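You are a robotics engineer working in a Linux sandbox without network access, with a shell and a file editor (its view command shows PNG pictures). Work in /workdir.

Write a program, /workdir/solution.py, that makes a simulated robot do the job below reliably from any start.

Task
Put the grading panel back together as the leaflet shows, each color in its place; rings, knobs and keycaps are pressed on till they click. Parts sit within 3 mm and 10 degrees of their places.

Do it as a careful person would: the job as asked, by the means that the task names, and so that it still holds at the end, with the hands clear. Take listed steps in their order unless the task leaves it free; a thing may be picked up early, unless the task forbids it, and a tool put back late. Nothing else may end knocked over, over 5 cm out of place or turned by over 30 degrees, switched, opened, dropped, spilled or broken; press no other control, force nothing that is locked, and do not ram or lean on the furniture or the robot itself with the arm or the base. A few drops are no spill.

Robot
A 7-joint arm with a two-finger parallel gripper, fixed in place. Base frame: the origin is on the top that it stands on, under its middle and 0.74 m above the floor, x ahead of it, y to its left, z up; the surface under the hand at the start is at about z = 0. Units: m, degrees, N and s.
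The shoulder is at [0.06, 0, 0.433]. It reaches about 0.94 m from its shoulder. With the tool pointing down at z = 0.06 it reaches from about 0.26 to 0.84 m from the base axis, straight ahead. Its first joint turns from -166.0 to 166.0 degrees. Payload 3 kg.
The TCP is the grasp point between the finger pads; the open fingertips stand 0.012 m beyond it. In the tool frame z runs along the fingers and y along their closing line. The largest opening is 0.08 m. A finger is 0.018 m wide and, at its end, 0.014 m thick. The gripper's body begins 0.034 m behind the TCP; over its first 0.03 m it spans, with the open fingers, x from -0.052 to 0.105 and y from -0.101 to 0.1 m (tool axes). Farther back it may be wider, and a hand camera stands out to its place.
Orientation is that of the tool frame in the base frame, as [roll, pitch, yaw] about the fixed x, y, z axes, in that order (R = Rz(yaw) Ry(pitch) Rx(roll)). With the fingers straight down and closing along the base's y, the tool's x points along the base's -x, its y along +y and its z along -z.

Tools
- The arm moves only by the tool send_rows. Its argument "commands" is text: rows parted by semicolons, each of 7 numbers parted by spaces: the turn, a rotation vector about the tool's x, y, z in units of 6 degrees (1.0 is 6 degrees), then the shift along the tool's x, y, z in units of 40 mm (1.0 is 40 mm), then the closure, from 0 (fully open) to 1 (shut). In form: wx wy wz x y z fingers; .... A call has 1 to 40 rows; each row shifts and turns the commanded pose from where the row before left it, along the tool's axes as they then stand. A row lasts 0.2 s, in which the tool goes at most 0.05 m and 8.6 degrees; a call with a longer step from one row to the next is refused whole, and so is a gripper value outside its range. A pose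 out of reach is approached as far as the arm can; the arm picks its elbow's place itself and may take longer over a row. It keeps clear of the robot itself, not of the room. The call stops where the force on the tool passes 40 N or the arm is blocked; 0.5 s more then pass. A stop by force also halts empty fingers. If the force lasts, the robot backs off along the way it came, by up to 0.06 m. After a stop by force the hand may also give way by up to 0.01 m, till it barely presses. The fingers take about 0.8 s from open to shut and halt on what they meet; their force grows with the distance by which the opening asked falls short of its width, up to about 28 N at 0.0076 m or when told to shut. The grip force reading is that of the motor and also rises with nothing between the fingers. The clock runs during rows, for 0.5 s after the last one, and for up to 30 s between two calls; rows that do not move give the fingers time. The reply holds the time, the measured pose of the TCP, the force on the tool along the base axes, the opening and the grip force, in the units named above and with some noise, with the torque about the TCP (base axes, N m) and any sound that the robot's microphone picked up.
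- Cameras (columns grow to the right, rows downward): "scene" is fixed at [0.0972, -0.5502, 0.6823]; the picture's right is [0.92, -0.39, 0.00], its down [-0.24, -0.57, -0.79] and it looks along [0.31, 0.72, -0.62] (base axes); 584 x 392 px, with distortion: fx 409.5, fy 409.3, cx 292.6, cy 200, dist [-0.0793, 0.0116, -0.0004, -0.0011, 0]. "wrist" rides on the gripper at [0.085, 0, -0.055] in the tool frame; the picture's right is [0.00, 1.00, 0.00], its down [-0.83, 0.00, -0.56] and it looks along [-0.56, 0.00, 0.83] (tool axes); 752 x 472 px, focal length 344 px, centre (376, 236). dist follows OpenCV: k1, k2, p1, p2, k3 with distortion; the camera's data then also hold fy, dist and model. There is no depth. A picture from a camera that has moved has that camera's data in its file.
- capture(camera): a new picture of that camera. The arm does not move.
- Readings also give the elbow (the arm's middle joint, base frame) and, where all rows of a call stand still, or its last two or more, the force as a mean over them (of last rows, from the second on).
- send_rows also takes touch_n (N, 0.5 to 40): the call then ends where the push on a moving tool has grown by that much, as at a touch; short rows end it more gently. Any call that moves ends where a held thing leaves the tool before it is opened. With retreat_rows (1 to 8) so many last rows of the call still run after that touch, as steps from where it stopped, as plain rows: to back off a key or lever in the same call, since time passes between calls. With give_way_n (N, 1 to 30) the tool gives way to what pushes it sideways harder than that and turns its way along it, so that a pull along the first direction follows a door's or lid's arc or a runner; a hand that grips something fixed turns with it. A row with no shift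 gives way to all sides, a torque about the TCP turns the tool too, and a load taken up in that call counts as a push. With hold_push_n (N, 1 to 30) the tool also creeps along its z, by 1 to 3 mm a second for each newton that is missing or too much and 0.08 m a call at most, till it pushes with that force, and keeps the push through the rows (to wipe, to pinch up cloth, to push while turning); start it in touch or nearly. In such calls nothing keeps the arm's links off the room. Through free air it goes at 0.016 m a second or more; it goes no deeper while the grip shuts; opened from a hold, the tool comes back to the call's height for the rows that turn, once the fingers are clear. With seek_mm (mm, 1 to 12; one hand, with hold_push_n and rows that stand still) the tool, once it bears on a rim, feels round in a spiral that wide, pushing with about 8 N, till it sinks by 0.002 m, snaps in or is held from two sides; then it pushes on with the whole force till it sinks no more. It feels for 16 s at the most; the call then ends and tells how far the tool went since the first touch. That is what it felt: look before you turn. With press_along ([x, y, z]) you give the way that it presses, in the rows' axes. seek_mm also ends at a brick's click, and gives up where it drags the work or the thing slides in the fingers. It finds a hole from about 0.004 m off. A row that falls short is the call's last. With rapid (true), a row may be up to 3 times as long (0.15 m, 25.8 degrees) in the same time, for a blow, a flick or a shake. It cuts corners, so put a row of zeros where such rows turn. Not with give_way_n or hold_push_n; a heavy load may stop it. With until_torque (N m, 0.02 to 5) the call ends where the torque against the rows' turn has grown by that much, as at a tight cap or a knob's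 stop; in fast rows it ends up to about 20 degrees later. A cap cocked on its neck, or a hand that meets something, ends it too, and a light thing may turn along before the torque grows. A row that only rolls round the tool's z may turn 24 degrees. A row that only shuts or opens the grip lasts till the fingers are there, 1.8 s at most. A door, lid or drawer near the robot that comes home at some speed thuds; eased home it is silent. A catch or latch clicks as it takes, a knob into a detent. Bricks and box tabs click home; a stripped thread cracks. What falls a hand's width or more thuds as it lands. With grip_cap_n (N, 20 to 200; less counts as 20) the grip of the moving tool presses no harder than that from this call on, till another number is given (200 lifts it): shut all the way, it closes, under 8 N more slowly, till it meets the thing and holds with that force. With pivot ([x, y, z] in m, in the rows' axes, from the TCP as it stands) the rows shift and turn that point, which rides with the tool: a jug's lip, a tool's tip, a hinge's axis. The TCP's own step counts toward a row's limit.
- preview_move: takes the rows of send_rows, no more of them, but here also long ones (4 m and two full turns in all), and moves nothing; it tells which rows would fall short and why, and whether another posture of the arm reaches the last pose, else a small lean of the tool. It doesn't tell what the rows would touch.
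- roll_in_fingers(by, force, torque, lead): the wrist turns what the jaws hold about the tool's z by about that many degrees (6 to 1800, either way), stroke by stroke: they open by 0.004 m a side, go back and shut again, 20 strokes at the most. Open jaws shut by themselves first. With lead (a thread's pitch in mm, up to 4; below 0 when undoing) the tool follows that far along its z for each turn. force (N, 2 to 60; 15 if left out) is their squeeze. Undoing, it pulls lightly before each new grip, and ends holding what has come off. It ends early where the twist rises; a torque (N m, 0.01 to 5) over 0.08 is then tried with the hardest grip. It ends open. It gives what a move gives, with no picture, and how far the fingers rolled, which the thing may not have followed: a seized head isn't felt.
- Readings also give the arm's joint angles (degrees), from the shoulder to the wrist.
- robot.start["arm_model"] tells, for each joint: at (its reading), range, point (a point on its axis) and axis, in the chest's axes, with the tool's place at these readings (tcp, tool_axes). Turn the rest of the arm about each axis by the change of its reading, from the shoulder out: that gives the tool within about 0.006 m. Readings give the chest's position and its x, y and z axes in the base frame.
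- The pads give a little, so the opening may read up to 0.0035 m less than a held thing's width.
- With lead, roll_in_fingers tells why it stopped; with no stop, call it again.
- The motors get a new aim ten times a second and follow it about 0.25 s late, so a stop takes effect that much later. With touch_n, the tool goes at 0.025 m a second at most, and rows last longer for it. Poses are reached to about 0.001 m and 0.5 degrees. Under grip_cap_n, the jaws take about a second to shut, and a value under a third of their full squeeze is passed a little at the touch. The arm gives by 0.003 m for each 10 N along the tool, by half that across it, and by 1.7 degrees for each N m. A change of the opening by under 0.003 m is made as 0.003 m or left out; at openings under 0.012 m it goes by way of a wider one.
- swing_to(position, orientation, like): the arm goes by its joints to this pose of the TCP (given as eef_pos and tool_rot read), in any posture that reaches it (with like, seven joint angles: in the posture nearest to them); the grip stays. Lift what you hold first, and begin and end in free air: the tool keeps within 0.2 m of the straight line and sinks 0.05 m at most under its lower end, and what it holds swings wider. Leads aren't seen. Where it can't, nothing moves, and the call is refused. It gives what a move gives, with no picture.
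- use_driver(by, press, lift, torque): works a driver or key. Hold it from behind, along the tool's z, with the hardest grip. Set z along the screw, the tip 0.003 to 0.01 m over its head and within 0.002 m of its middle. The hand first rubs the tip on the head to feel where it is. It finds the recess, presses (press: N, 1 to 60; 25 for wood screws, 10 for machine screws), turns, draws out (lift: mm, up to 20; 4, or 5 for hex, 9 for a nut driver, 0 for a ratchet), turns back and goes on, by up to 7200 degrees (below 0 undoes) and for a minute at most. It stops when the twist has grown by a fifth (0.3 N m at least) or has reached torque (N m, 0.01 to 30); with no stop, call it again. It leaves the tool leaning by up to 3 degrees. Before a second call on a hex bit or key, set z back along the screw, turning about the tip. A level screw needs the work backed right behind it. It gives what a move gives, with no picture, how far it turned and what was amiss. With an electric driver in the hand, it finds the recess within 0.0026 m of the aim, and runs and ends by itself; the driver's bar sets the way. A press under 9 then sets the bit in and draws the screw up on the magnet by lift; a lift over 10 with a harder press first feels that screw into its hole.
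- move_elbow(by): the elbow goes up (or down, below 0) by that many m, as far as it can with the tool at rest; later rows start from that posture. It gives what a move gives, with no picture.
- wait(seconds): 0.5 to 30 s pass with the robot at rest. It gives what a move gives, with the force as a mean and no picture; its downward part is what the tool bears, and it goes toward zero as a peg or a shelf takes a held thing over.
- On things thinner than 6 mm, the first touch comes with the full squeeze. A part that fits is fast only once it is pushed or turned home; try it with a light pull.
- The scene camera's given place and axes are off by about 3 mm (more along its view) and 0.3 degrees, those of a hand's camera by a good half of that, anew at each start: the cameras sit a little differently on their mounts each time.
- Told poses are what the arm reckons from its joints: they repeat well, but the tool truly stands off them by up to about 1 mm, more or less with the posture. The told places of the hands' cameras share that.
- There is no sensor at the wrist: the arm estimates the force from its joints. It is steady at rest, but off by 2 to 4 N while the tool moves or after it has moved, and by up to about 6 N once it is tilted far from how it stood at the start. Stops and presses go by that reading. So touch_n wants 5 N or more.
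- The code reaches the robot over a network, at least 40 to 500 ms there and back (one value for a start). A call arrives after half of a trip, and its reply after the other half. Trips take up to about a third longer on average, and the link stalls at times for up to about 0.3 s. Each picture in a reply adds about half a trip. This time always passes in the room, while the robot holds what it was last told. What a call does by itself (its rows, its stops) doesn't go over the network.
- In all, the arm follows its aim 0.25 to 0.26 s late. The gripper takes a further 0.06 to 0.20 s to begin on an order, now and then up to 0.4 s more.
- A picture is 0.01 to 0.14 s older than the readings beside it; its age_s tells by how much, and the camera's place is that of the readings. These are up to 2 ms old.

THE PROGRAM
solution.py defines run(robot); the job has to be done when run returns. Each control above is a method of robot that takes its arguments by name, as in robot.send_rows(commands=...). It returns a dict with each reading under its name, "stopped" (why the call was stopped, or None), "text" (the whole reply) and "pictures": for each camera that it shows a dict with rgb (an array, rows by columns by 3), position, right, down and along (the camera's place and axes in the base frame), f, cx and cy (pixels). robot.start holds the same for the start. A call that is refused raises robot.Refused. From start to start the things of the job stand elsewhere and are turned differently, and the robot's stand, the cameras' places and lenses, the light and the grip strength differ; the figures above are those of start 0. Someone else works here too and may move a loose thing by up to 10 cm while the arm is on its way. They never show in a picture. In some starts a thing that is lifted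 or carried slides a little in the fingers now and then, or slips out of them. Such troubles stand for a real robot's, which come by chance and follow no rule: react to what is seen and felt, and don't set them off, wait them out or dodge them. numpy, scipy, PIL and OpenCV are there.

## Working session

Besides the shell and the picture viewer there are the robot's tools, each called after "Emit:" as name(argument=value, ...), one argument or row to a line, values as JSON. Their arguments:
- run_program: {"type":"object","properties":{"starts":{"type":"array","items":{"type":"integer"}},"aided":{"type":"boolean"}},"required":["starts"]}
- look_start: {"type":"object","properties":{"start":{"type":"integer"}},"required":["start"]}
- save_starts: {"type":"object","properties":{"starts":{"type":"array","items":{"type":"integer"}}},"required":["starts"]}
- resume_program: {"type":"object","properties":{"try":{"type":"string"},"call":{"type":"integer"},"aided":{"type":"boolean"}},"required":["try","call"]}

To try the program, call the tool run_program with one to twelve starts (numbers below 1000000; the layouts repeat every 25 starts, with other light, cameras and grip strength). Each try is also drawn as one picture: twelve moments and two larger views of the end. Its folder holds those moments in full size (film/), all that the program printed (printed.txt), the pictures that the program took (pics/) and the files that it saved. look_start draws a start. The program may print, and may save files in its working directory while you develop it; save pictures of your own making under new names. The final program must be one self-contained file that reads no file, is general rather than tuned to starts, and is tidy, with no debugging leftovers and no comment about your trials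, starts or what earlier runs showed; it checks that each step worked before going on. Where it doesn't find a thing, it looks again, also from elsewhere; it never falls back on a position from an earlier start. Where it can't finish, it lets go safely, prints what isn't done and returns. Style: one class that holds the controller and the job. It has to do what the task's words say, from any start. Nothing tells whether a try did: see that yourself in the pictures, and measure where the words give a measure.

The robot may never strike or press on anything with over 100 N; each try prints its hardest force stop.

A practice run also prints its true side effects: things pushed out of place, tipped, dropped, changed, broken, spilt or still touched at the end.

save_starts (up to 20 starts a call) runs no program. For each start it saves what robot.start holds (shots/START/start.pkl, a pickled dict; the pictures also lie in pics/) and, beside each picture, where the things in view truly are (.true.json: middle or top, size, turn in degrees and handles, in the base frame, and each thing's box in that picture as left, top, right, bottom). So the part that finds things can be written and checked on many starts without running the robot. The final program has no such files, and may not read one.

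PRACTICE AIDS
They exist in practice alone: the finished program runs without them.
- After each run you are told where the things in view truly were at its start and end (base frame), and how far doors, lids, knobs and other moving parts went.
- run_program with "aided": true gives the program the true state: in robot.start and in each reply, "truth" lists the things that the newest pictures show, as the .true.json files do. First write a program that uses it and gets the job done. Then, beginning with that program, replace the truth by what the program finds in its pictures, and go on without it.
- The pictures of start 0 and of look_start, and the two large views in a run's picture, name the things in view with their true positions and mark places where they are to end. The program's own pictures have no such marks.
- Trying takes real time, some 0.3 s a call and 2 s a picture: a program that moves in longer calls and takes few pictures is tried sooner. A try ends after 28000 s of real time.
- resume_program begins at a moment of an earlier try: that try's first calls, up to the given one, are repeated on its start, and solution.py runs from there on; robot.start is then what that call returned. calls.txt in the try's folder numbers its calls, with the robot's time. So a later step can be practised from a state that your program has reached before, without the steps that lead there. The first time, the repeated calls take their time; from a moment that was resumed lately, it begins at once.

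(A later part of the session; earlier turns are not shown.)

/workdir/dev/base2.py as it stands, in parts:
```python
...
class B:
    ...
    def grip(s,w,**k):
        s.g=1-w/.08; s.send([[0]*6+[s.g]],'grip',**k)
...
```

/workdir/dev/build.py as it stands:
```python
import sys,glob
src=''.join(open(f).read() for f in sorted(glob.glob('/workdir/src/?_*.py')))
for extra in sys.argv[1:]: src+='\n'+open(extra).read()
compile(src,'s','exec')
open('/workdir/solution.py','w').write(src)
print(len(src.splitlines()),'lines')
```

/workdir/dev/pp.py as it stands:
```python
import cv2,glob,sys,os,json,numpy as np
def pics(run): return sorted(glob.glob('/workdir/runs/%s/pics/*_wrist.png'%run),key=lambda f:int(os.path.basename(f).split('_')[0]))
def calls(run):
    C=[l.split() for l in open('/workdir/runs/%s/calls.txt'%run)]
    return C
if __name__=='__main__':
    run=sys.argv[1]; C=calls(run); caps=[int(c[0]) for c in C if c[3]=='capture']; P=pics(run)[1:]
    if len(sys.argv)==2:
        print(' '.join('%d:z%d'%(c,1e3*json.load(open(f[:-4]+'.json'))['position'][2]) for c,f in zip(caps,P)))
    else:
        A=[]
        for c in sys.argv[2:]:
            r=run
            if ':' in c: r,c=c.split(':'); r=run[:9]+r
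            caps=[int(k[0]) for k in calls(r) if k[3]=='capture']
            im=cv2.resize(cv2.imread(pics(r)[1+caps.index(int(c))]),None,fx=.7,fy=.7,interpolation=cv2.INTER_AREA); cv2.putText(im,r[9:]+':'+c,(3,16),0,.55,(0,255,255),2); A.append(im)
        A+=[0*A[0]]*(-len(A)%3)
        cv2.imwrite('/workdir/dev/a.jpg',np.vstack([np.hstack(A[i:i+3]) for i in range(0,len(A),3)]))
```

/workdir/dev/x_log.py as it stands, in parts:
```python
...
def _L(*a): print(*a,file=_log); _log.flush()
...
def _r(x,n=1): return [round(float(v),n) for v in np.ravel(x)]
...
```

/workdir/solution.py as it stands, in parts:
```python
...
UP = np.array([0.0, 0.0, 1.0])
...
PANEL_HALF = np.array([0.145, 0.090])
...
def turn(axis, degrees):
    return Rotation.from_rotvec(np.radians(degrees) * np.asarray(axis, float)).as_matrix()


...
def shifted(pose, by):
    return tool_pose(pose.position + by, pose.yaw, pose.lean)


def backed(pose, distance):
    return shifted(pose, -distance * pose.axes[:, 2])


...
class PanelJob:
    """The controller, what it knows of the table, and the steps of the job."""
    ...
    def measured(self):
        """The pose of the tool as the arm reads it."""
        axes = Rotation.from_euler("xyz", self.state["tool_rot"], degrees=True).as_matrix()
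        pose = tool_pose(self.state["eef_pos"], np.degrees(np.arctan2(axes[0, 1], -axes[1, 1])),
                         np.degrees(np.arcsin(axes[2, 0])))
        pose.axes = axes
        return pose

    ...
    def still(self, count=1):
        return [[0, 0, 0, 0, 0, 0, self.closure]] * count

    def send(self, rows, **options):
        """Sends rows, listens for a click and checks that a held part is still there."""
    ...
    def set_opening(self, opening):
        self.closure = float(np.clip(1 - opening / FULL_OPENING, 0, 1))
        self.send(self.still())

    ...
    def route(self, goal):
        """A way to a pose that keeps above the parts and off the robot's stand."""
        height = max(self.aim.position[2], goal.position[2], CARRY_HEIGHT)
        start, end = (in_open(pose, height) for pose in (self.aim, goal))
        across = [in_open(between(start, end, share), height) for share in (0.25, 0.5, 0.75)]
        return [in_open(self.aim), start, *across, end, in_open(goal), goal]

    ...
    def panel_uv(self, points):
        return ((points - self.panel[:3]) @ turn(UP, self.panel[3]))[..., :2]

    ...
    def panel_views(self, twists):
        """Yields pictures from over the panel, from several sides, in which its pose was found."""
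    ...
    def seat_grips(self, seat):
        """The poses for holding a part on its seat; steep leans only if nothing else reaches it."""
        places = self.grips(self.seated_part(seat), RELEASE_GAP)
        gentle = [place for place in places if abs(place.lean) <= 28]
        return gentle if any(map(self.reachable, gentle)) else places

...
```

View /workdir/dev/b.jpg

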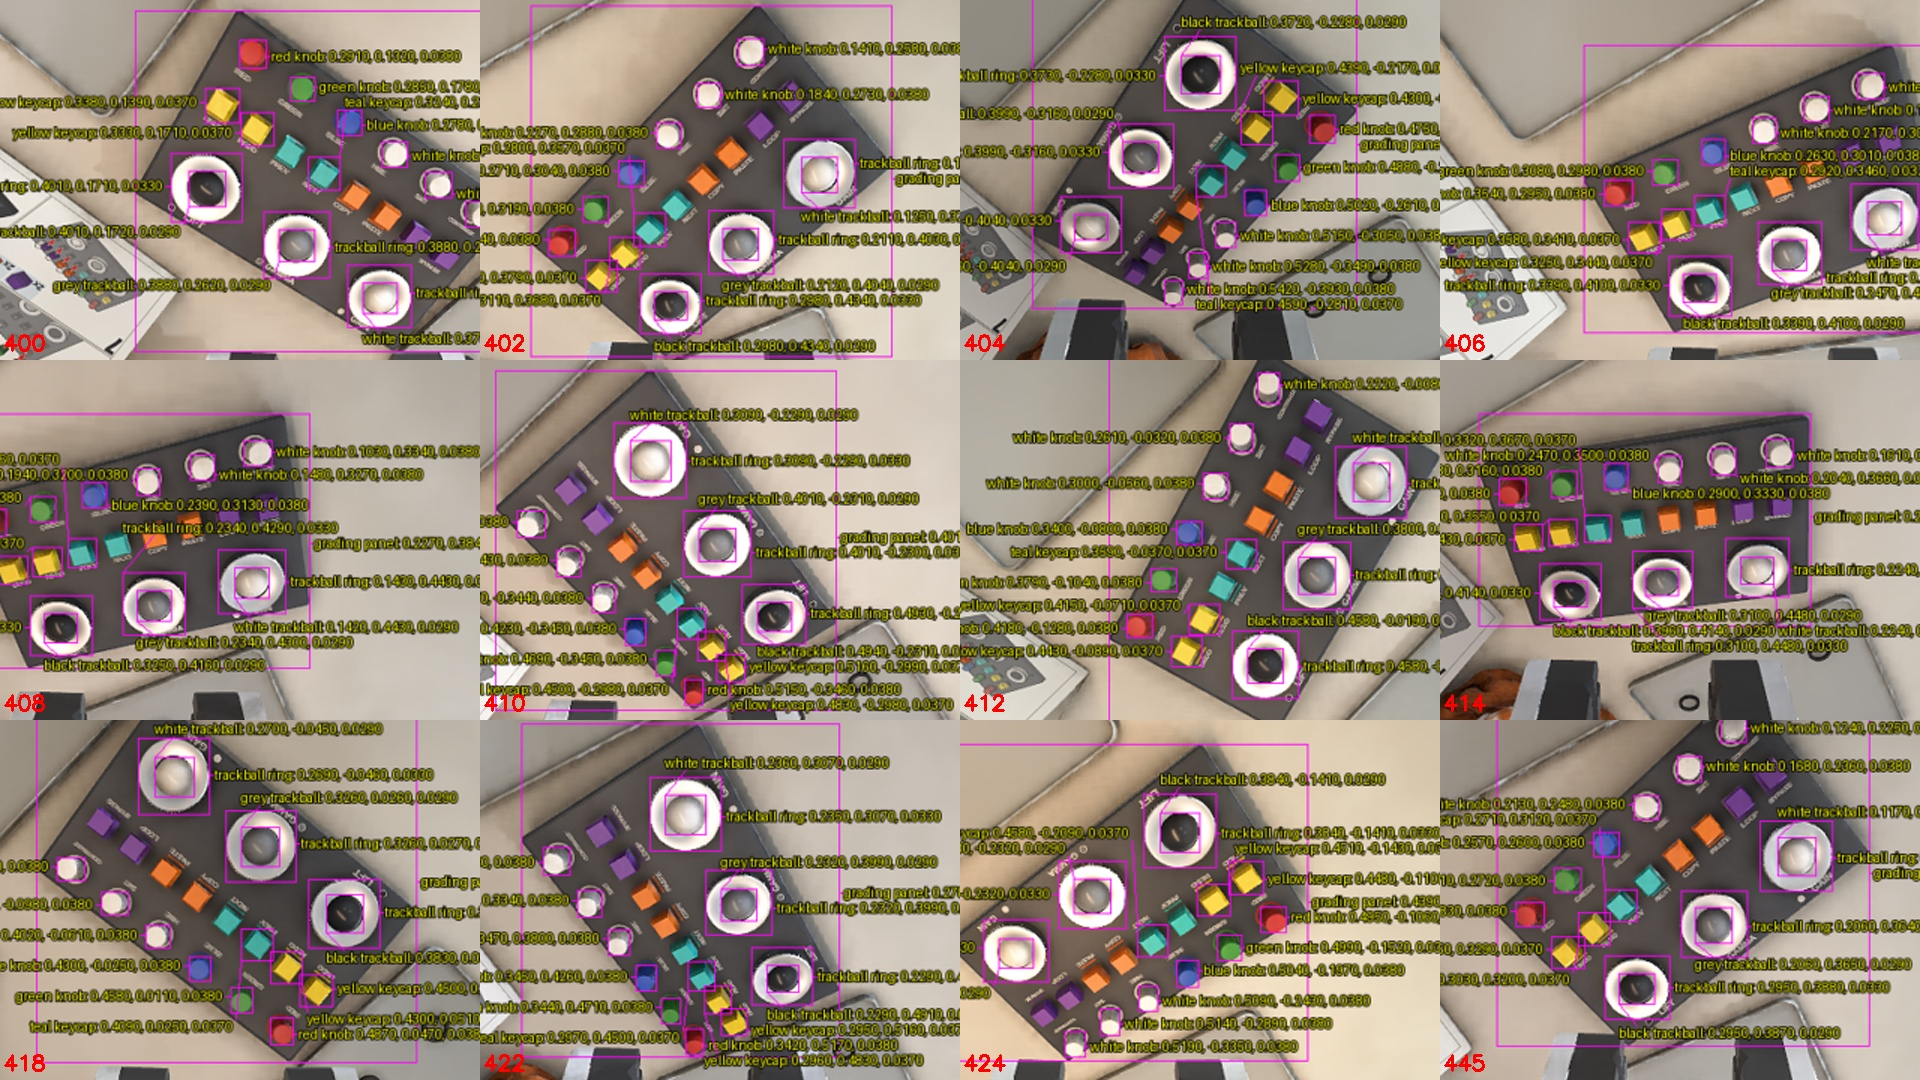

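```bash
cd /workdir; python3 dev/pp.py 021_start408 103 105 113 118 120 126 130 147 156 418:127 418:129 418:137;  sed -n 103,148p runs/021_start408/calls.txt | tr '\n' ';'; echo;  sed -n 127,138p runs/021_start418/calls.txt | tr '\n' ';'
```

```text
103 162.1 s capture;104 166.1 s send_rows;105 166.3 s capture;106 167.6 s send_rows;107 169.3 s send_rows;108 170.9 s send_rows;109 171.8 s preview_move;110 173.2 s send_rows;111 175.3 s send_rows;112 176.8 s swing_to;113 177.1 s capture;114 178.5 s preview_move;115 179.0 s preview_move;116 179.2 s preview_move;117 185.0 s send_rows;118 185.2 s capture;119 189.2 s send_rows;120 189.4 s capture;121 190.7 s send_rows;122 192.6 s send_rows;123 194.0 s send_rows;124 196.7 s send_rows;125 199.8 s swing_to;126 200.1 s capture;127 201.6 s preview_move;128 202.3 s preview_move;129 206.0 s send_rows;130 206.3 s capture;131 210.3 s send_rows;132 210.6 s capture;133 212.6 s send_rows;134 214.1 s send_rows;135 215.0 s preview_move;136 217.9 s send_rows;137 218.2 s capture;138 219.5 s send_rows;139 220.7 s send_rows;140 223.4 s send_rows;141 226.2 s send_rows;142 227.8 s send_rows;143 229.2 s send_rows;144 231.4 s send_rows;145 232.6 s swing_to;146 234.1 s send_rows;147 234.4 s capture;148 236.5 s swing_to;
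127 222.2 s capture;128 226.4 s send_rows;129 226.8 s capture;130 228.3 s send_rows;131 230.4 s send_rows;132 232.1 s send_rows;133 233.2 s preview_move;134 235.1 s send_rows;135 237.4 s send_rows;136 239.0 s swing_to;137 239.4 s capture;138 241.3 s swing_to;
```

View /workdir/dev/a.jpg

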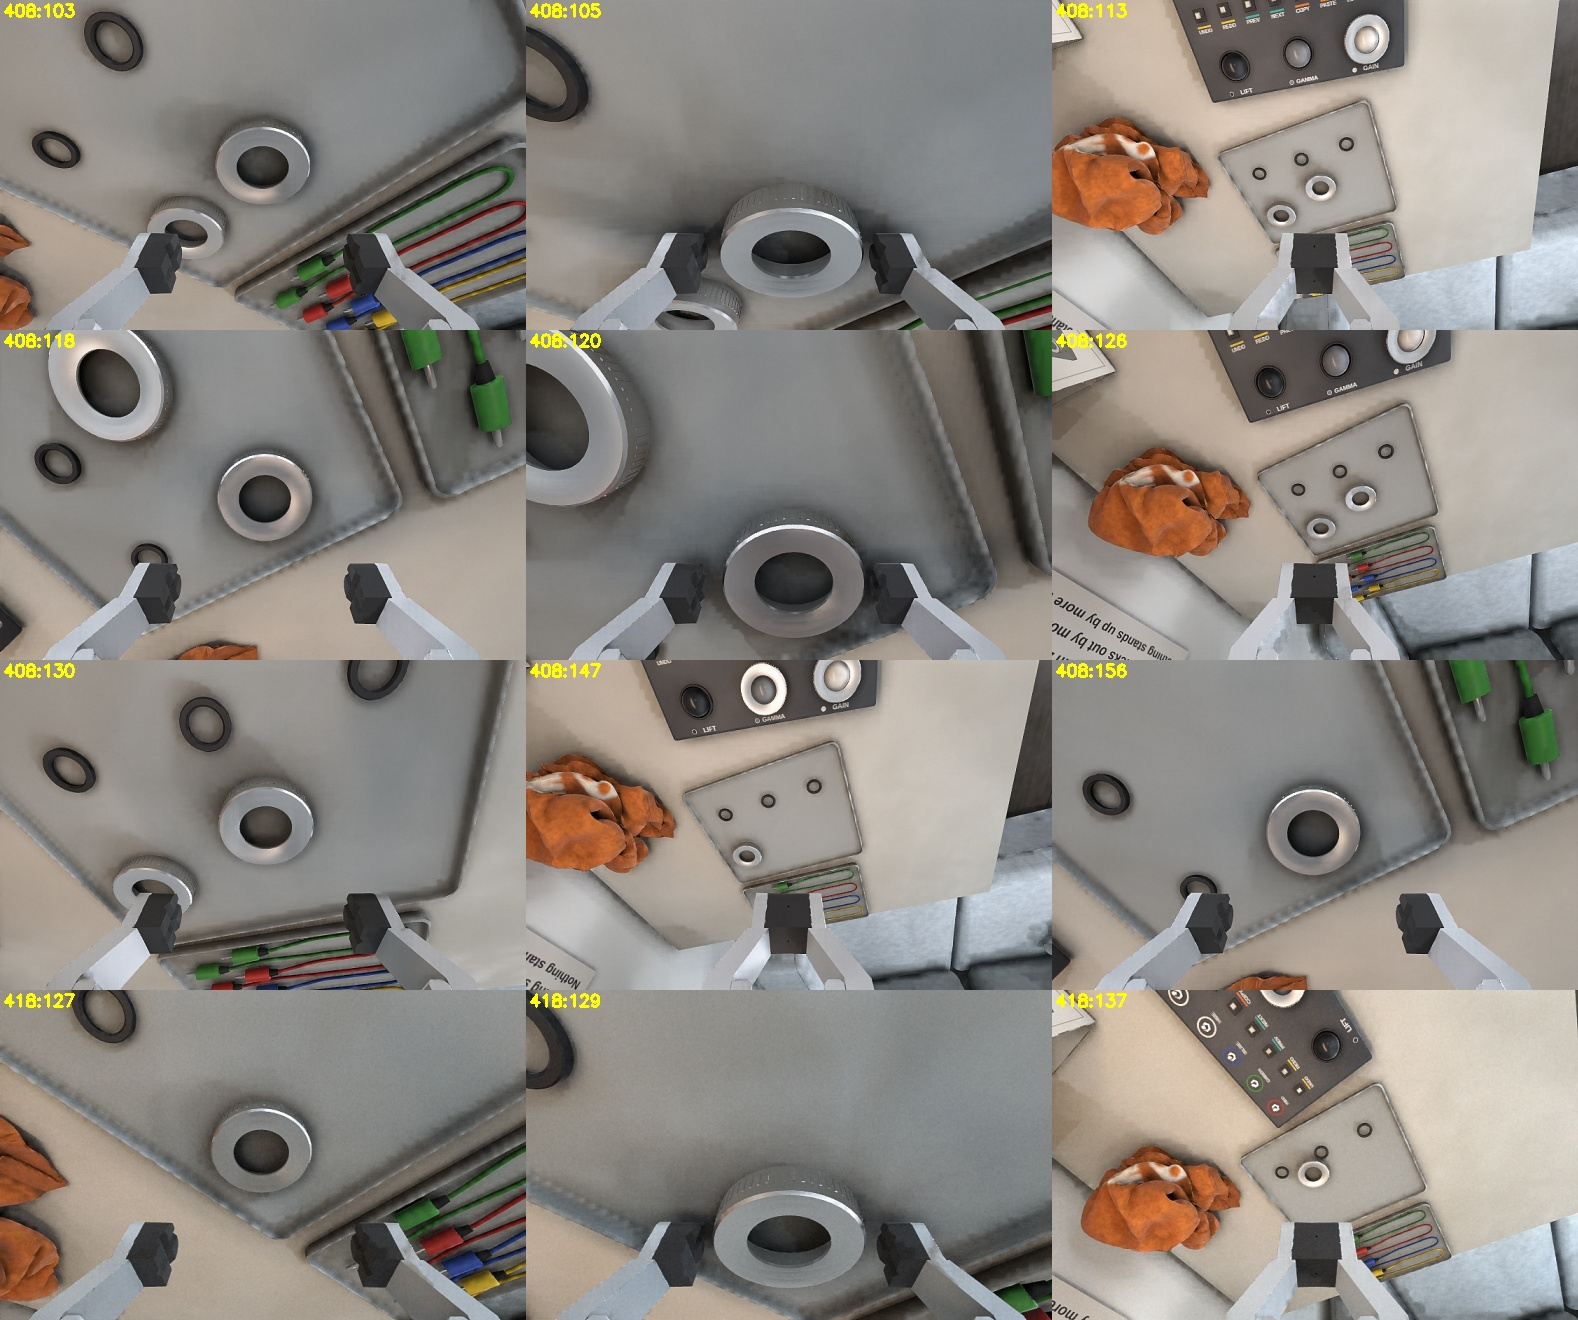

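```bash
cd /workdir; cp -r src src_v5; cp solution.py dev/solution_v5_24of24.py; grep -l "slipped" runs/*/log.txt runs/*/printed.txt 2>/dev/null | tr '\n' ' '; cat > dev/x_drop.py <<'E'
# practice only: opens the fingers at a random point of a carry
_rng=None; _drops=[]
_hover=PanelJob.hover_at
def _drop_hover(J,seat):
    global _rng
    if _rng is None: _rng=np.random.default_rng(int(abs(J.robot.start['pictures']['wrist']['position'][1])*1e7+J.robot.start['pictures']['wrist']['rgb'][::7,::7].sum()))
    if seat.kind in DROP_KINDS and len(_drops)<DROP_N and (not DROP_ONCE or seat not in _drops):
        places=[p for p in J.seat_grips(seat) if p.lean==J.held.grip.lean]
        place=next(filter(J.reachable,places),None)
        if place:
            _drops.append(seat)
            goal=backed(shifted(place,0.02*UP),0.035)
            rows=J.rows(J.route(goal),0.045,7.5)+J.still(3)
            p,R,P=J.aim.position.copy(),J.aim.axes.copy(),[]
            for r in rows:
                p=p+R@np.array(r[3:6])*.04; R=R@turn(np.array(r[:3]),6); P.append(p)
            out=(abs(J.panel_uv(np.array(P)))-PANEL_HALF).max(1)
            near=np.nonzero(out[:-3]<DROP_MARGIN)[0]
            k=max(0,int(_rng.integers(near[0]-1,len(rows)-3))-1)
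            rows=[list(r) for r in rows]
            for r in rows[k:]: r[6]=0.0
            _L('!! DROP at row',k,'of',len(rows),_r(P[k]*1e3))
            held=J.held; J.held=None; J.send(rows[:k+4]); J.aim=J.measured(); J.held=held
            if DROP_LOOK:
                J.held=None; J.set_opening(0.0)
                for v in J.panel_views((180,260,100,340)): pass
                seat.done=False; seat.skip=True
                if len(_drops)==DROP_N: raise KeyError('end of experiment')
                J.parts=[p for p in J.parts]; return None
            J.set_opening(0.0); _L('!! no slip noticed')
    return _hover(J,seat)
PanelJob.hover_at=_drop_hover
E
cat > dev/x_drop1.py <<'E'
DROP_KINDS=('ring',); DROP_N=3; DROP_ONCE=False; DROP_MARGIN=0.0; DROP_LOOK=True
_sd=PanelJob.set_down
PanelJob.set_down=lambda J:_sd(J) if J.held else None
_run2=run
def run(robot):
    try: _run2(robot)
    except KeyError: pass
E
python3 dev/build.py dev/x_log.py dev/x_drop.py dev/x_drop1.py
```

```text
runs/015_start89/log.txt runs/016_start111/log.txt runs/020_start303/printed.txt runs/021_start408/printed.txt runs/021_start418/printed.txt 1444 lines
```

Emit:
run_program(
  starts=[500,501,503,507,510,513,517,522],
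  aided=true,
)

```text
start 500: the program ran to its end; ended at 256 s after 173 calls; force stops 0; side effects: none; picture: runs/022_start500/film.png
truly, at the start (base frame, m): grading panel middle [0.342, 0.256, 0.019], turned 98.0 degrees; black trackball middle [0.295, 0.49, 0.022], turned 90.0 degrees; grey trackball middle [0.38, 0.49, 0.022], turned 90.0 degrees; white trackball middle [0.21, 0.49, 0.022], turned 90.0 degrees; trackball ring middle [0.217, 0.632, 0.011], turned -107.0 degrees; trackball ring middle [0.295, 0.59, 0.011], turned 90.0 degrees; trackball ring middle [0.38, 0.59, 0.011], turned 90.0 degrees; red knob middle [0.284, 0.019, 0.014], turned 90.0 degrees; green knob middle [0.283, -0.121, 0.014], turned 90.0 degrees; blue knob middle [0.334, -0.051, 0.014], turned 90.0 degrees; white knob middle [0.184, -0.05, 0.014], turned 90.0 degrees; white knob middle [0.234, -0.051, 0.014], turned 90.0 degrees; white knob middle [0.384, 0.018, 0.014], turned 90.0 degrees; yellow keycap middle [0.183, -0.12, 0.012], turned -99.0 degrees; yellow keycap middle [0.334, 0.019, 0.012], turned -90.0 degrees; teal keycap middle [0.234, 0.019, 0.012], turned -81.0 degrees
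truly, at the end (base frame, m): grading panel middle [0.342, 0.256, 0.019], turned 98.0 degrees; black trackball middle [0.401, 0.171, 0.029], turned 54.0 degrees; grey trackball middle [0.388, 0.262, 0.029], turned 69.0 degrees; white trackball middle [0.374, 0.354, 0.029], turned 45.0 degrees; trackball ring middle [0.369, 0.221, 0.036], turned -125.0 degrees; trackball ring middle [0.374, 0.354, 0.034], turned 78.0 degrees; trackball ring middle [0.341, 0.449, 0.015], turned 74.0 degrees; red knob middle [0.284, 0.019, 0.014], turned 90.0 degrees; green knob middle [0.283, -0.121, 0.014], turned 90.0 degrees; blue knob middle [0.334, -0.051, 0.014], turned 90.0 degrees; white knob middle [0.184, -0.05, 0.014], turned 90.0 degrees; white knob middle [0.234, -0.051, 0.014], turned 90.0 degrees; white knob middle [0.384, 0.018, 0.014], turned 90.0 degrees; yellow keycap middle [0.183, -0.12, 0.012], turned -99.0 degrees; yellow keycap middle [0.334, 0.019, 0.012], turned -90.0 degrees; teal keycap middle [0.234, 0.019, 0.012], turned -81.0 degrees
Not done: one silver ring is not on its seat.
Not done: one silver ring is not on its seat.
Not done: one silver ring is not on its seat.
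Not done: one red knob is not on its seat.
Not done: one green knob is not on its seat.
Not done: one blue knob is not on its seat.
Not done: one white knob is not on its seat.
Not done: one white knob is not on its seat.
Not done: one white knob is not on its seat.
Not done: one yellow keycap is not on its seat.
Not done: one yellow keycap is not on its seat.
Not done: one teal keycap is not on its seat.
Not done: one teal keycap is not on its seat.
Not done: one orange keycap is not on its seat.
Not done: one orange keycap is not on its seat.
Not done: one purple keycap is not on its seat.
Not done: one purple keycap is not on its seat.
calls 173 pics 47 real 283 s

start 501: the program ran to its end; ended at 273 s after 169 calls; force stops 0; side effects: none; picture: runs/022_start501/film.png
truly, at the start (base frame, m): grading panel middle [0.284, 0.163, 0.019], turned -90.0 degrees; black trackball middle [0.295, 0.39, 0.022], turned 90.0 degrees; grey trackball middle [0.38, 0.39, 0.022], turned 90.0 degrees; white trackball middle [0.21, 0.39, 0.022], turned 90.0 degrees; trackball ring middle [0.002, 0.416, 0.007], turned -95.0 degrees; trackball ring middle [0.295, 0.49, 0.011], turned 90.0 degrees; trackball ring middle [0.38, 0.49, 0.011], turned 90.0 degrees; red knob middle [0.285, -0.08, 0.014], turned 91.0 degrees; green knob middle [0.288, -0.22, 0.014], turned 91.0 degrees; blue knob middle [0.337, -0.149, 0.014], turned 91.0 degrees; white knob middle [0.237, -0.151, 0.014], turned 91.0 degrees; white knob middle [0.385, -0.078, 0.014], turned 91.0 degrees; yellow keycap middle [0.335, -0.079, 0.012], turned -89.0 degrees; teal keycap middle [0.235, -0.081, 0.012], turned -80.0 degrees; teal keycap middle [0.387, -0.148, 0.012], turned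 -98.0 degrees; orange keycap middle [0.238, -0.221, 0.012], turned -89.0 degrees
truly, at the end (base frame, m): grading panel middle [0.284, 0.163, 0.019], turned -90.0 degrees; black trackball middle [0.238, 0.255, 0.029], turned 90.0 degrees; grey trackball middle [0.238, 0.162, 0.029], turned 78.0 degrees; white trackball middle [0.239, 0.071, 0.029], turned 33.0 degrees; trackball ring middle [0.337, 0.102, 0.036], turned -172.0 degrees; trackball ring middle [0.31, 0.103, 0.045], turned 75.0 degrees; trackball ring middle [0.356, 0.221, 0.033], turned 69.0 degrees; red knob middle [0.285, -0.08, 0.014], turned 91.0 degrees; blue knob middle [0.337, -0.149, 0.014], turned 91.0 degrees; white knob middle [0.385, -0.078, 0.014], turned 91.0 degrees; yellow keycap middle [0.335, -0.079, 0.012], turned -89.0 degrees; teal keycap middle [0.235, -0.081, 0.012], turned -80.0 degrees; teal keycap middle [0.387, -0.148, 0.012], turned -98.0 degrees; orange keycap middle [0.338, -0.219, 0.012], turned -80.0 degrees; purple keycap middle [0.287, -0.15, 0.012], turned -89.0 degrees; orange crew t-shirt middle [0.588, 0.318, 0.044], its own corners (two of the hem, then the upper outer ends) [[0.682, 0.326, 0.004], [0.578, 0.299, 0.002], [0.669, 0.447, 0.012], [0.657, 0.258, 0.001]], the middle of its top edge [0.478, 0.349, 0.004], 12% lying open
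Not done: one silver ring is not on its seat.
Not done: one silver ring is not on its seat.
Not done: one silver ring is not on its seat.
Not done: one red knob is not on its seat.
Not done: one green knob is not on its seat.
Not done: one blue knob is not on its seat.
Not done: one white knob is not on its seat.
Not done: one white knob is not on its seat.
Not done: one white knob is not on its seat.
Not done: one yellow keycap is not on its seat.
Not done: one yellow keycap is not on its seat.
Not done: one teal keycap is not on its seat.
Not done: one teal keycap is not on its seat.
Not done: one orange keycap is not on its seat.
Not done: one orange keycap is not on its seat.
Not done: one purple keycap is not on its seat.
Not done: one purple keycap is not on its seat.
calls 169 pics 44 real 310 s

start 503: the program ran to its end; ended at 243 s after 159 calls; force stops 1, the hardest at 40 N; side effects: none; picture: runs/022_start503/film.png
truly, at the start (base frame, m): grading panel middle [0.42, -0.051, 0.019], turned 47.0 degrees; black trackball middle [0.555, 0.138, 0.022], turned 45.0 degrees; grey trackball middle [0.615, 0.078, 0.022], turned 45.0 degrees; white trackball middle [0.495, 0.198, 0.022], turned 45.0 degrees; trackball ring middle [0.601, 0.293, 0.011], turned -124.0 degrees; trackball ring middle [0.626, 0.209, 0.011], turned 45.0 degrees; trackball ring middle [0.686, 0.148, 0.011], turned 45.0 degrees; red knob middle [0.24, -0.182, 0.014], turned 47.0 degrees; green knob middle [0.145, -0.285, 0.014], turned 47.0 degrees; blue knob middle [0.229, -0.267, 0.014], turned 47.0 degrees; white knob middle [0.119, -0.166, 0.014], turned 47.0 degrees; white knob middle [0.155, -0.2, 0.014], turned 47.0 degrees; white knob middle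 [0.313, -0.25, 0.014], turned 47.0 degrees; yellow keycap middle [0.071, -0.217, 0.012], turned -142.0 degrees; yellow keycap middle [0.276, -0.216, 0.012], turned -133.0 degrees; teal keycap middle [0.203, -0.148, 0.012], turned -124.0 degrees
truly, at the end (base frame, m): grading panel middle [0.42, -0.051, 0.019], turned 47.0 degrees; black trackball middle [0.39, -0.15, 0.029], turned -1.0 degrees; grey trackball middle [0.453, -0.084, 0.029], turned 36.0 degrees; white trackball middle [0.516, -0.016, 0.029], turned 6.0 degrees; trackball ring middle [0.438, -0.048, 0.043], turned -180.0 degrees; trackball ring middle [0.423, -0.106, 0.042], turned 26.0 degrees; trackball ring middle [0.569, 0.034, 0.024], turned 60.0 degrees; red knob middle [0.24, -0.182, 0.014], turned 47.0 degrees; green knob middle [0.145, -0.285, 0.014], turned 47.0 degrees; blue knob middle [0.229, -0.267, 0.014], turned 47.0 degrees; white knob middle [0.119, -0.166, 0.014], turned 47.0 degrees; white knob middle [0.155, -0.2, 0.014], turned 47.0 degrees; white knob middle [0.313, -0.25, 0.014], turned 47.0 degrees; yellow keycap middle [0.071, -0.217, 0.012], turned -142.0 degrees; yellow keycap middle [0.276, -0.216, 0.012], turned -133.0 degrees; teal keycap middle [0.203, -0.148, 0.012], turned -124.0 degrees
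Not done: one silver ring is not on its seat.
Not done: one silver ring is not on its seat.
Not done: one silver ring is not on its seat.
Not done: one red knob is not on its seat.
Not done: one green knob is not on its seat.
Not done: one blue knob is not on its seat.
Not done: one white knob is not on its seat.
Not done: one white knob is not on its seat.
Not done: one white knob is not on its seat.
Not done: one yellow keycap is not on its seat.
Not done: one yellow keycap is not on its seat.
Not done: one teal keycap is not on its seat.
Not done: one teal keycap is not on its seat.
Not done: one orange keycap is not on its seat.
Not done: one orange keycap is not on its seat.
Not done: one purple keycap is not on its seat.
Not done: one purple keycap is not on its seat.
calls 159 pics 42 real 255 s

start 507: the program ran to its end; ended at 259 s after 171 calls; force stops 0; side effects: none; picture: runs/022_start507/film.png
truly, at the start (base frame, m): grading panel middle [0.509, 0.072, 0.019], turned -42.0 degrees; black trackball middle [0.688, 0.277, 0.022], turned 50.0 degrees; grey trackball middle [0.753, 0.222, 0.022], turned 50.0 degrees; white trackball middle [0.624, 0.332, 0.022], turned 50.0 degrees; trackball ring middle [0.654, 0.5, 0.007], turned 101.0 degrees; trackball ring middle [0.753, 0.353, 0.011], turned 50.0 degrees; trackball ring middle [0.818, 0.298, 0.011], turned 50.0 degrees; red knob middle [0.373, -0.045, 0.014], turned 48.0 degrees; green knob middle [0.28, -0.149, 0.014], turned 48.0 degrees; blue knob middle [0.364, -0.13, 0.014], turned 48.0 degrees; white knob middle [0.252, -0.031, 0.014], turned 48.0 degrees; white knob middle [0.29, -0.064, 0.014], turned 48.0 degrees; white knob middle [0.448, -0.112, 0.014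], turned 48.0 degrees; yellow keycap middle [0.411, -0.078, 0.012], turned -132.0 degrees; teal keycap middle [0.336, -0.012, 0.012], turned -123.0 degrees; teal keycap middle [0.401, -0.164, 0.012], turned -141.0 degrees
truly, at the end (base frame, m): grading panel middle [0.509, 0.072, 0.019], turned -42.0 degrees; black trackball middle [0.41, 0.1, 0.029], turned 31.0 degrees; grey trackball middle [0.478, 0.038, 0.029], turned 32.0 degrees; white trackball middle [0.547, -0.023, 0.029], turned 16.0 degrees; trackball ring middle [0.444, 0.148, 0.036], turned -12.0 degrees; trackball ring middle [0.491, 0.163, 0.042], turned -52.0 degrees; trackball ring middle [0.576, 0.215, 0.007], turned -34.0 degrees; red knob middle [0.373, -0.045, 0.014], turned 48.0 degrees; blue knob middle [0.364, -0.13, 0.014], turned 48.0 degrees; white knob middle [0.29, -0.064, 0.014], turned 48.0 degrees; white knob middle [0.448, -0.112, 0.014], turned 48.0 degrees; yellow keycap middle [0.411, -0.078, 0.012], turned -132.0 degrees; teal keycap middle [0.336, -0.012, 0.012], turned -123.0 degrees; teal keycap middle [0.401, -0.164, 0.012], turned -141.0 degrees; orange keycap middle [0.318, -0.183, 0.012], turned -123.0 degrees; purple keycap middle [0.299, 0.022, 0.012], turned -141.0 degrees
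Not done: one silver ring is not on its seat.
Not done: one silver ring is not on its seat.
Not done: one silver ring is not on its seat.
Not done: one red knob is not on its seat.
Not done: one green knob is not on its seat.
Not done: one blue knob is not on its seat.
Not done: one white knob is not on its seat.
Not done: one white knob is not on its seat.
Not done: one white knob is not on its seat.
Not done: one yellow keycap is not on its seat.
Not done: one yellow keycap is not on its seat.
Not done: one teal keycap is not on its seat.
Not done: one teal keycap is not on its seat.
Not done: one orange keycap is not on its seat.
Not done: one orange keycap is not on its seat.
Not done: one purple keycap is not on its seat.
Not done: one purple keycap is not on its seat.
calls 171 pics 43 real 284 s

start 510: the program ran to its end; ended at 263 s after 165 calls; force stops 0; side effects: none; picture: runs/022_start510/film.png
truly, at the start (base frame, m): grading panel middle [0.401, -0.276, 0.019], turned 179.0 degrees; black trackball middle [0.639, -0.294, 0.022], turned -2.0 degrees; grey trackball middle [0.636, -0.378, 0.022], turned -2.0 degrees; white trackball middle [0.642, -0.209, 0.022], turned -2.0 degrees; trackball ring middle [0.665, -0.048, 0.007], turned -6.0 degrees; trackball ring middle [0.739, -0.297, 0.011], turned -2.0 degrees; trackball ring middle [0.736, -0.382, 0.011], turned -2.0 degrees; red knob middle [0.175, -0.295, 0.014], turned 0.0 degrees; green knob middle [0.035, -0.295, 0.014], turned 0.0 degrees; blue knob middle [0.105, -0.345, 0.014], turned 0.0 degrees; white knob middle [0.105, -0.195, 0.014], turned 0.0 degrees; white knob middle [0.105, -0.245, 0.014], turned 0.0 degrees; white knob middle [0.175, -0.395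, 0.014], turned 0.0 degrees; yellow keycap middle [0.035, -0.195, 0.012], turned 171.0 degrees; yellow keycap middle [0.175, -0.345, 0.012], turned 180.0 degrees; teal keycap middle [0.175, -0.245, 0.012], turned -171.0 degrees
truly, at the end (base frame, m): grading panel middle [0.401, -0.276, 0.019], turned 179.0 degrees; black trackball middle [0.494, -0.231, 0.029], turned 7.0 degrees; grey trackball middle [0.402, -0.23, 0.029], turned -2.0 degrees; white trackball middle [0.309, -0.229, 0.029], turned -38.0 degrees; trackball ring middle [0.351, -0.21, 0.036], turned -49.0 degrees; trackball ring middle [0.446, -0.247, 0.036], turned -2.0 degrees; trackball ring middle [0.345, -0.25, 0.044], turned -137.0 degrees; red knob middle [0.175, -0.295, 0.014], turned 0.0 degrees; green knob middle [0.035, -0.295, 0.014], turned 0.0 degrees; blue knob middle [0.105, -0.345, 0.014], turned 0.0 degrees; white knob middle [0.105, -0.195, 0.014], turned 0.0 degrees; white knob middle [0.105, -0.245, 0.014], turned 0.0 degrees; white knob middle [0.175, -0.395, 0.014], turned 0.0 degrees; yellow keycap middle [0.035, -0.195, 0.012], turned 171.0 degrees; yellow keycap middle [0.175, -0.345, 0.012], turned 180.0 degrees; teal keycap middle [0.175, -0.245, 0.012], turned -171.0 degrees
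Not done: one silver ring is not on its seat.
Not done: one silver ring is not on its seat.
Not done: one silver ring is not on its seat.
Not done: one red knob is not on its seat.
Not done: one green knob is not on its seat.
Not done: one blue knob is not on its seat.
Not done: one white knob is not on its seat.
Not done: one white knob is not on its seat.
Not done: one white knob is not on its seat.
Not done: one yellow keycap is not on its seat.
Not done: one yellow keycap is not on its seat.
Not done: one teal keycap is not on its seat.
Not done: one teal keycap is not on its seat.
Not done: one orange keycap is not on its seat.
Not done: one orange keycap is not on its seat.
Not done: one purple keycap is not on its seat.
Not done: one purple keycap is not on its seat.
calls 165 pics 42 real 263 s

start 513: the program ran to its end; ended at 289 s after 167 calls; force stops 0; side effects: none; picture: runs/022_start513/film.png
truly, at the start (base frame, m): grading panel middle [0.378, -0.321, 0.019], turned 76.0 degrees; black trackball middle [0.593, -0.298, 0.022], turned -3.0 degrees; grey trackball middle [0.589, -0.383, 0.022], turned -3.0 degrees; white trackball middle [0.597, -0.213, 0.022], turned -3.0 degrees; trackball ring middle [0.719, -0.015, 0.007], turned 75.0 degrees; trackball ring middle [0.693, -0.303, 0.011], turned -3.0 degrees; trackball ring middle [0.689, -0.388, 0.011], turned -3.0 degrees; red knob middle [0.175, -0.295, 0.014], turned 0.0 degrees; green knob middle [0.035, -0.295, 0.014], turned 0.0 degrees; blue knob middle [0.105, -0.345, 0.014], turned 0.0 degrees; white knob middle [0.105, -0.195, 0.014], turned 0.0 degrees; white knob middle [0.105, -0.245, 0.014], turned 0.0 degrees; white knob middle [0.175, -0.395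, 0.014], turned 0.0 degrees; yellow keycap middle [0.035, -0.195, 0.012], turned 171.0 degrees; yellow keycap middle [0.175, -0.345, 0.012], turned 180.0 degrees; teal keycap middle [0.175, -0.245, 0.012], turned -171.0 degrees
truly, at the end (base frame, m): grading panel middle [0.378, -0.321, 0.019], turned 76.0 degrees; black trackball middle [0.401, -0.421, 0.029], turned -18.0 degrees; grey trackball middle [0.423, -0.332, 0.029], turned -18.0 degrees; white trackball middle [0.444, -0.242, 0.029], turned -17.0 degrees; trackball ring middle [0.519, -0.186, 0.026], turned 64.0 degrees; trackball ring middle [0.549, -0.276, 0.015], turned 9.0 degrees; trackball ring middle [0.543, -0.298, 0.028], turned 6.0 degrees; red knob middle [0.175, -0.295, 0.014], turned 0.0 degrees; green knob middle [0.035, -0.295, 0.014], turned 0.0 degrees; blue knob middle [0.105, -0.345, 0.014], turned 0.0 degrees; white knob middle [0.105, -0.195, 0.014], turned 0.0 degrees; white knob middle [0.105, -0.245, 0.014], turned 0.0 degrees; white knob middle [0.175, -0.395, 0.014], turned 0.0 degrees; yellow keycap middle [0.035, -0.195, 0.012], turned 171.0 degrees; yellow keycap middle [0.175, -0.345, 0.012], turned 180.0 degrees; teal keycap middle [0.175, -0.245, 0.012], turned -171.0 degrees
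Not done: one silver ring is not on its seat.
Not done: one silver ring is not on its seat.
Not done: one silver ring is not on its seat.
Not done: one red knob is not on its seat.
Not done: one green knob is not on its seat.
Not done: one blue knob is not on its seat.
Not done: one white knob is not on its seat.
Not done: one white knob is not on its seat.
Not done: one white knob is not on its seat.
Not done: one yellow keycap is not on its seat.
Not done: one yellow keycap is not on its seat.
Not done: one teal keycap is not on its seat.
Not done: one teal keycap is not on its seat.
Not done: one orange keycap is not on its seat.
Not done: one orange keycap is not on its seat.
Not done: one purple keycap is not on its seat.
Not done: one purple keycap is not on its seat.
calls 167 pics 45 real 294 s

start 517: the program ran to its end; ended at 260 s after 174 calls; force stops 0; side effects: none; picture: runs/022_start517/film.png
truly, at the start (base frame, m): grading panel middle [0.254, 0.41, 0.019], turned 24.0 degrees; black trackball middle [0.302, 0.636, 0.022], turned 88.0 degrees; grey trackball middle [0.387, 0.633, 0.022], turned 88.0 degrees; white trackball middle [0.218, 0.639, 0.022], turned 88.0 degrees; trackball ring middle [0.082, 0.693, 0.007], turned 0.0 degrees; trackball ring middle [0.306, 0.736, 0.011], turned 88.0 degrees; trackball ring middle [0.391, 0.733, 0.011], turned 88.0 degrees; red knob middle [0.278, 0.186, 0.014], turned 91.0 degrees; green knob middle [0.28, 0.046, 0.014], turned 91.0 degrees; blue knob middle [0.329, 0.117, 0.014], turned 91.0 degrees; white knob middle [0.179, 0.115, 0.014], turned 91.0 degrees; white knob middle [0.229, 0.116, 0.014], turned 91.0 degrees; white knob middle [0.378, 0.188, 0.014],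 turned 91.0 degrees; yellow keycap middle [0.18, 0.045, 0.012], turned -98.0 degrees; yellow keycap middle [0.328, 0.187, 0.012], turned -89.0 degrees; teal keycap middle [0.228, 0.186, 0.012], turned -80.0 degrees
truly, at the end (base frame, m): grading panel middle [0.254, 0.41, 0.019], turned 24.0 degrees; black trackball middle [0.188, 0.331, 0.029], turned 72.0 degrees; grey trackball middle [0.272, 0.367, 0.029], turned 93.0 degrees; white trackball middle [0.357, 0.405, 0.029], turned 69.0 degrees; trackball ring middle [0.139, 0.5, 0.007], turned -9.0 degrees; trackball ring middle [0.207, 0.399, 0.035], turned 2.0 degrees; trackball ring middle [0.275, 0.528, 0.026], turned 30.0 degrees; red knob middle [0.278, 0.186, 0.014], turned 91.0 degrees; blue knob middle [0.329, 0.117, 0.014], turned 91.0 degrees; white knob middle [0.378, 0.188, 0.014], turned 91.0 degrees; yellow keycap middle [0.328, 0.187, 0.012], turned -89.0 degrees; teal keycap middle [0.228, 0.186, 0.012], turned -80.0 degrees; teal keycap middle [0.379, 0.118, 0.012], turned -98.0 degrees; orange keycap middle [0.33, 0.047, 0.012], turned -80.0 degrees; purple keycap middle [0.178, 0.185, 0.012], turned -98.0 degrees; keycap tray middle [0.279, 0.116, 0.006], turned -89.0 degrees
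Not done: one silver ring is not on its seat.
Not done: one silver ring is not on its seat.
Not done: one silver ring is not on its seat.
Not done: one red knob is not on its seat.
Not done: one green knob is not on its seat.
Not done: one blue knob is not on its seat.
Not done: one white knob is not on its seat.
Not done: one white knob is not on its seat.
Not done: one white knob is not on its seat.
Not done: one yellow keycap is not on its seat.
Not done: one yellow keycap is not on its seat.
Not done: one teal keycap is not on its seat.
Not done: one teal keycap is not on its seat.
Not done: one orange keycap is not on its seat.
Not done: one orange keycap is not on its seat.
Not done: one purple keycap is not on its seat.
Not done: one purple keycap is not on its seat.
calls 174 pics 47 real 282 s

start 522: the program ran to its end; ended at 240 s after 163 calls; force stops 0; side effects: none; picture: runs/022_start522/film.png
truly, at the start (base frame, m): grading panel middle [0.279, 0.401, 0.019], turned -88.0 degrees; black trackball middle [0.295, 0.64, 0.022], turned 90.0 degrees; grey trackball middle [0.38, 0.64, 0.022], turned 90.0 degrees; white trackball middle [0.21, 0.64, 0.022], turned 90.0 degrees; trackball ring middle [0.09, 0.678, 0.007], turned 24.0 degrees; trackball ring middle [0.295, 0.74, 0.011], turned 90.0 degrees; trackball ring middle [0.38, 0.74, 0.011], turned 90.0 degrees; red knob middle [0.29, 0.179, 0.014], turned 86.0 degrees; green knob middle [0.282, 0.039, 0.014], turned 86.0 degrees; blue knob middle [0.336, 0.106, 0.014], turned 86.0 degrees; white knob middle [0.186, 0.115, 0.014], turned 86.0 degrees; white knob middle [0.236, 0.112, 0.014], turned 86.0 degrees; white knob middle [0.39, 0.172, 0.014], turned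 86.0 degrees; yellow keycap middle [0.182, 0.045, 0.012], turned -103.0 degrees; yellow keycap middle [0.34, 0.176, 0.012], turned -94.0 degrees; teal keycap middle [0.24, 0.182, 0.012], turned -85.0 degrees
truly, at the end (base frame, m): grading panel middle [0.279, 0.401, 0.019], turned -88.0 degrees; black trackball middle [0.23, 0.49, 0.029], turned 91.0 degrees; grey trackball middle [0.233, 0.399, 0.029], turned 105.0 degrees; white trackball middle [0.236, 0.307, 0.029], turned 74.0 degrees; trackball ring middle [0.123, 0.399, 0.007], turned -176.0 degrees; trackball ring middle [0.233, 0.399, 0.034], turned 4.0 degrees; trackball ring middle [0.255, 0.358, 0.042], turned -40.0 degrees; red knob middle [0.29, 0.179, 0.014], turned 86.0 degrees; green knob middle [0.282, 0.039, 0.014], turned 86.0 degrees; blue knob middle [0.336, 0.106, 0.014], turned 86.0 degrees; white knob middle [0.186, 0.115, 0.014], turned 86.0 degrees; white knob middle [0.236, 0.112, 0.014], turned 86.0 degrees; white knob middle [0.39, 0.172, 0.014], turned 86.0 degrees; yellow keycap middle [0.182, 0.045, 0.012], turned -103.0 degrees; yellow keycap middle [0.34, 0.176, 0.012], turned -94.0 degrees; teal keycap middle [0.24, 0.182, 0.012], turned -85.0 degrees
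Not done: one silver ring is not on its seat.
Not done: one silver ring is not on its seat.
Not done: one silver ring is not on its seat.
Not done: one red knob is not on its seat.
Not done: one green knob is not on its seat.
Not done: one blue knob is not on its seat.
Not done: one white knob is not on its seat.
Not done: one white knob is not on its seat.
Not done: one white knob is not on its seat.
Not done: one yellow keycap is not on its seat.
Not done: one yellow keycap is not on its seat.
Not done: one teal keycap is not on its seat.
Not done: one teal keycap is not on its seat.
Not done: one orange keycap is not on its seat.
Not done: one orange keycap is not on its seat.
Not done: one purple keycap is not on its seat.
Not done: one purple keycap is not on its seat.
calls 163 pics 42 real 252 s
```

```bash
cd /workdir && ls && ls dev && wc -l src/*.py && diff -rq src src_v5 && echo same
```

```text
dev
pics
runs
shots
solution.py
src
src_v1
src_v2
src_v3
src_v4
src_v5
start0
a.jpg
a.png
b.jpg
ba.pkl
base.py
base2.py
build.py
e1.py
e2.py
e3.py
e4.py
e5.py
e6.py
ed.py
ends.py
geo.py
inhand.py
lay.py
lg.sh
m_scene0.jpg
m_scene1.jpg
m_scene2.jpg
m_wrist0.jpg
m_wrist1.jpg
m_wrist2.jpg
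mont.py
off.py
pp.py
press.py
rp.py
show.py
sm.sh
solution_v5_24of24.py
t1.py
t10.py
t11.py
t12.py
t13.py
t14.py
t15.py
t16.py
t17.py
t18.py
t19.py
t2.py
t20.py
t21.py
t22.py
t23.py
t24.py
t25.py
t26.py
t27.py
t28.py
t29.py
t3.py
t30.py
t31.py
t32.py
t4.py
t5.py
t6.py
t6b.py
t7.py
t8.py
t9.py
x_drop.py
x_drop1.py
x_env.py
x_log.py
x_survey.py
  252 src/a_head.py
  125 src/b_init.py
  465 src/c_see.py
  118 src/d_search.py
  119 src/e_plan.py
  246 src/f_job.py
 1325 total
same
```

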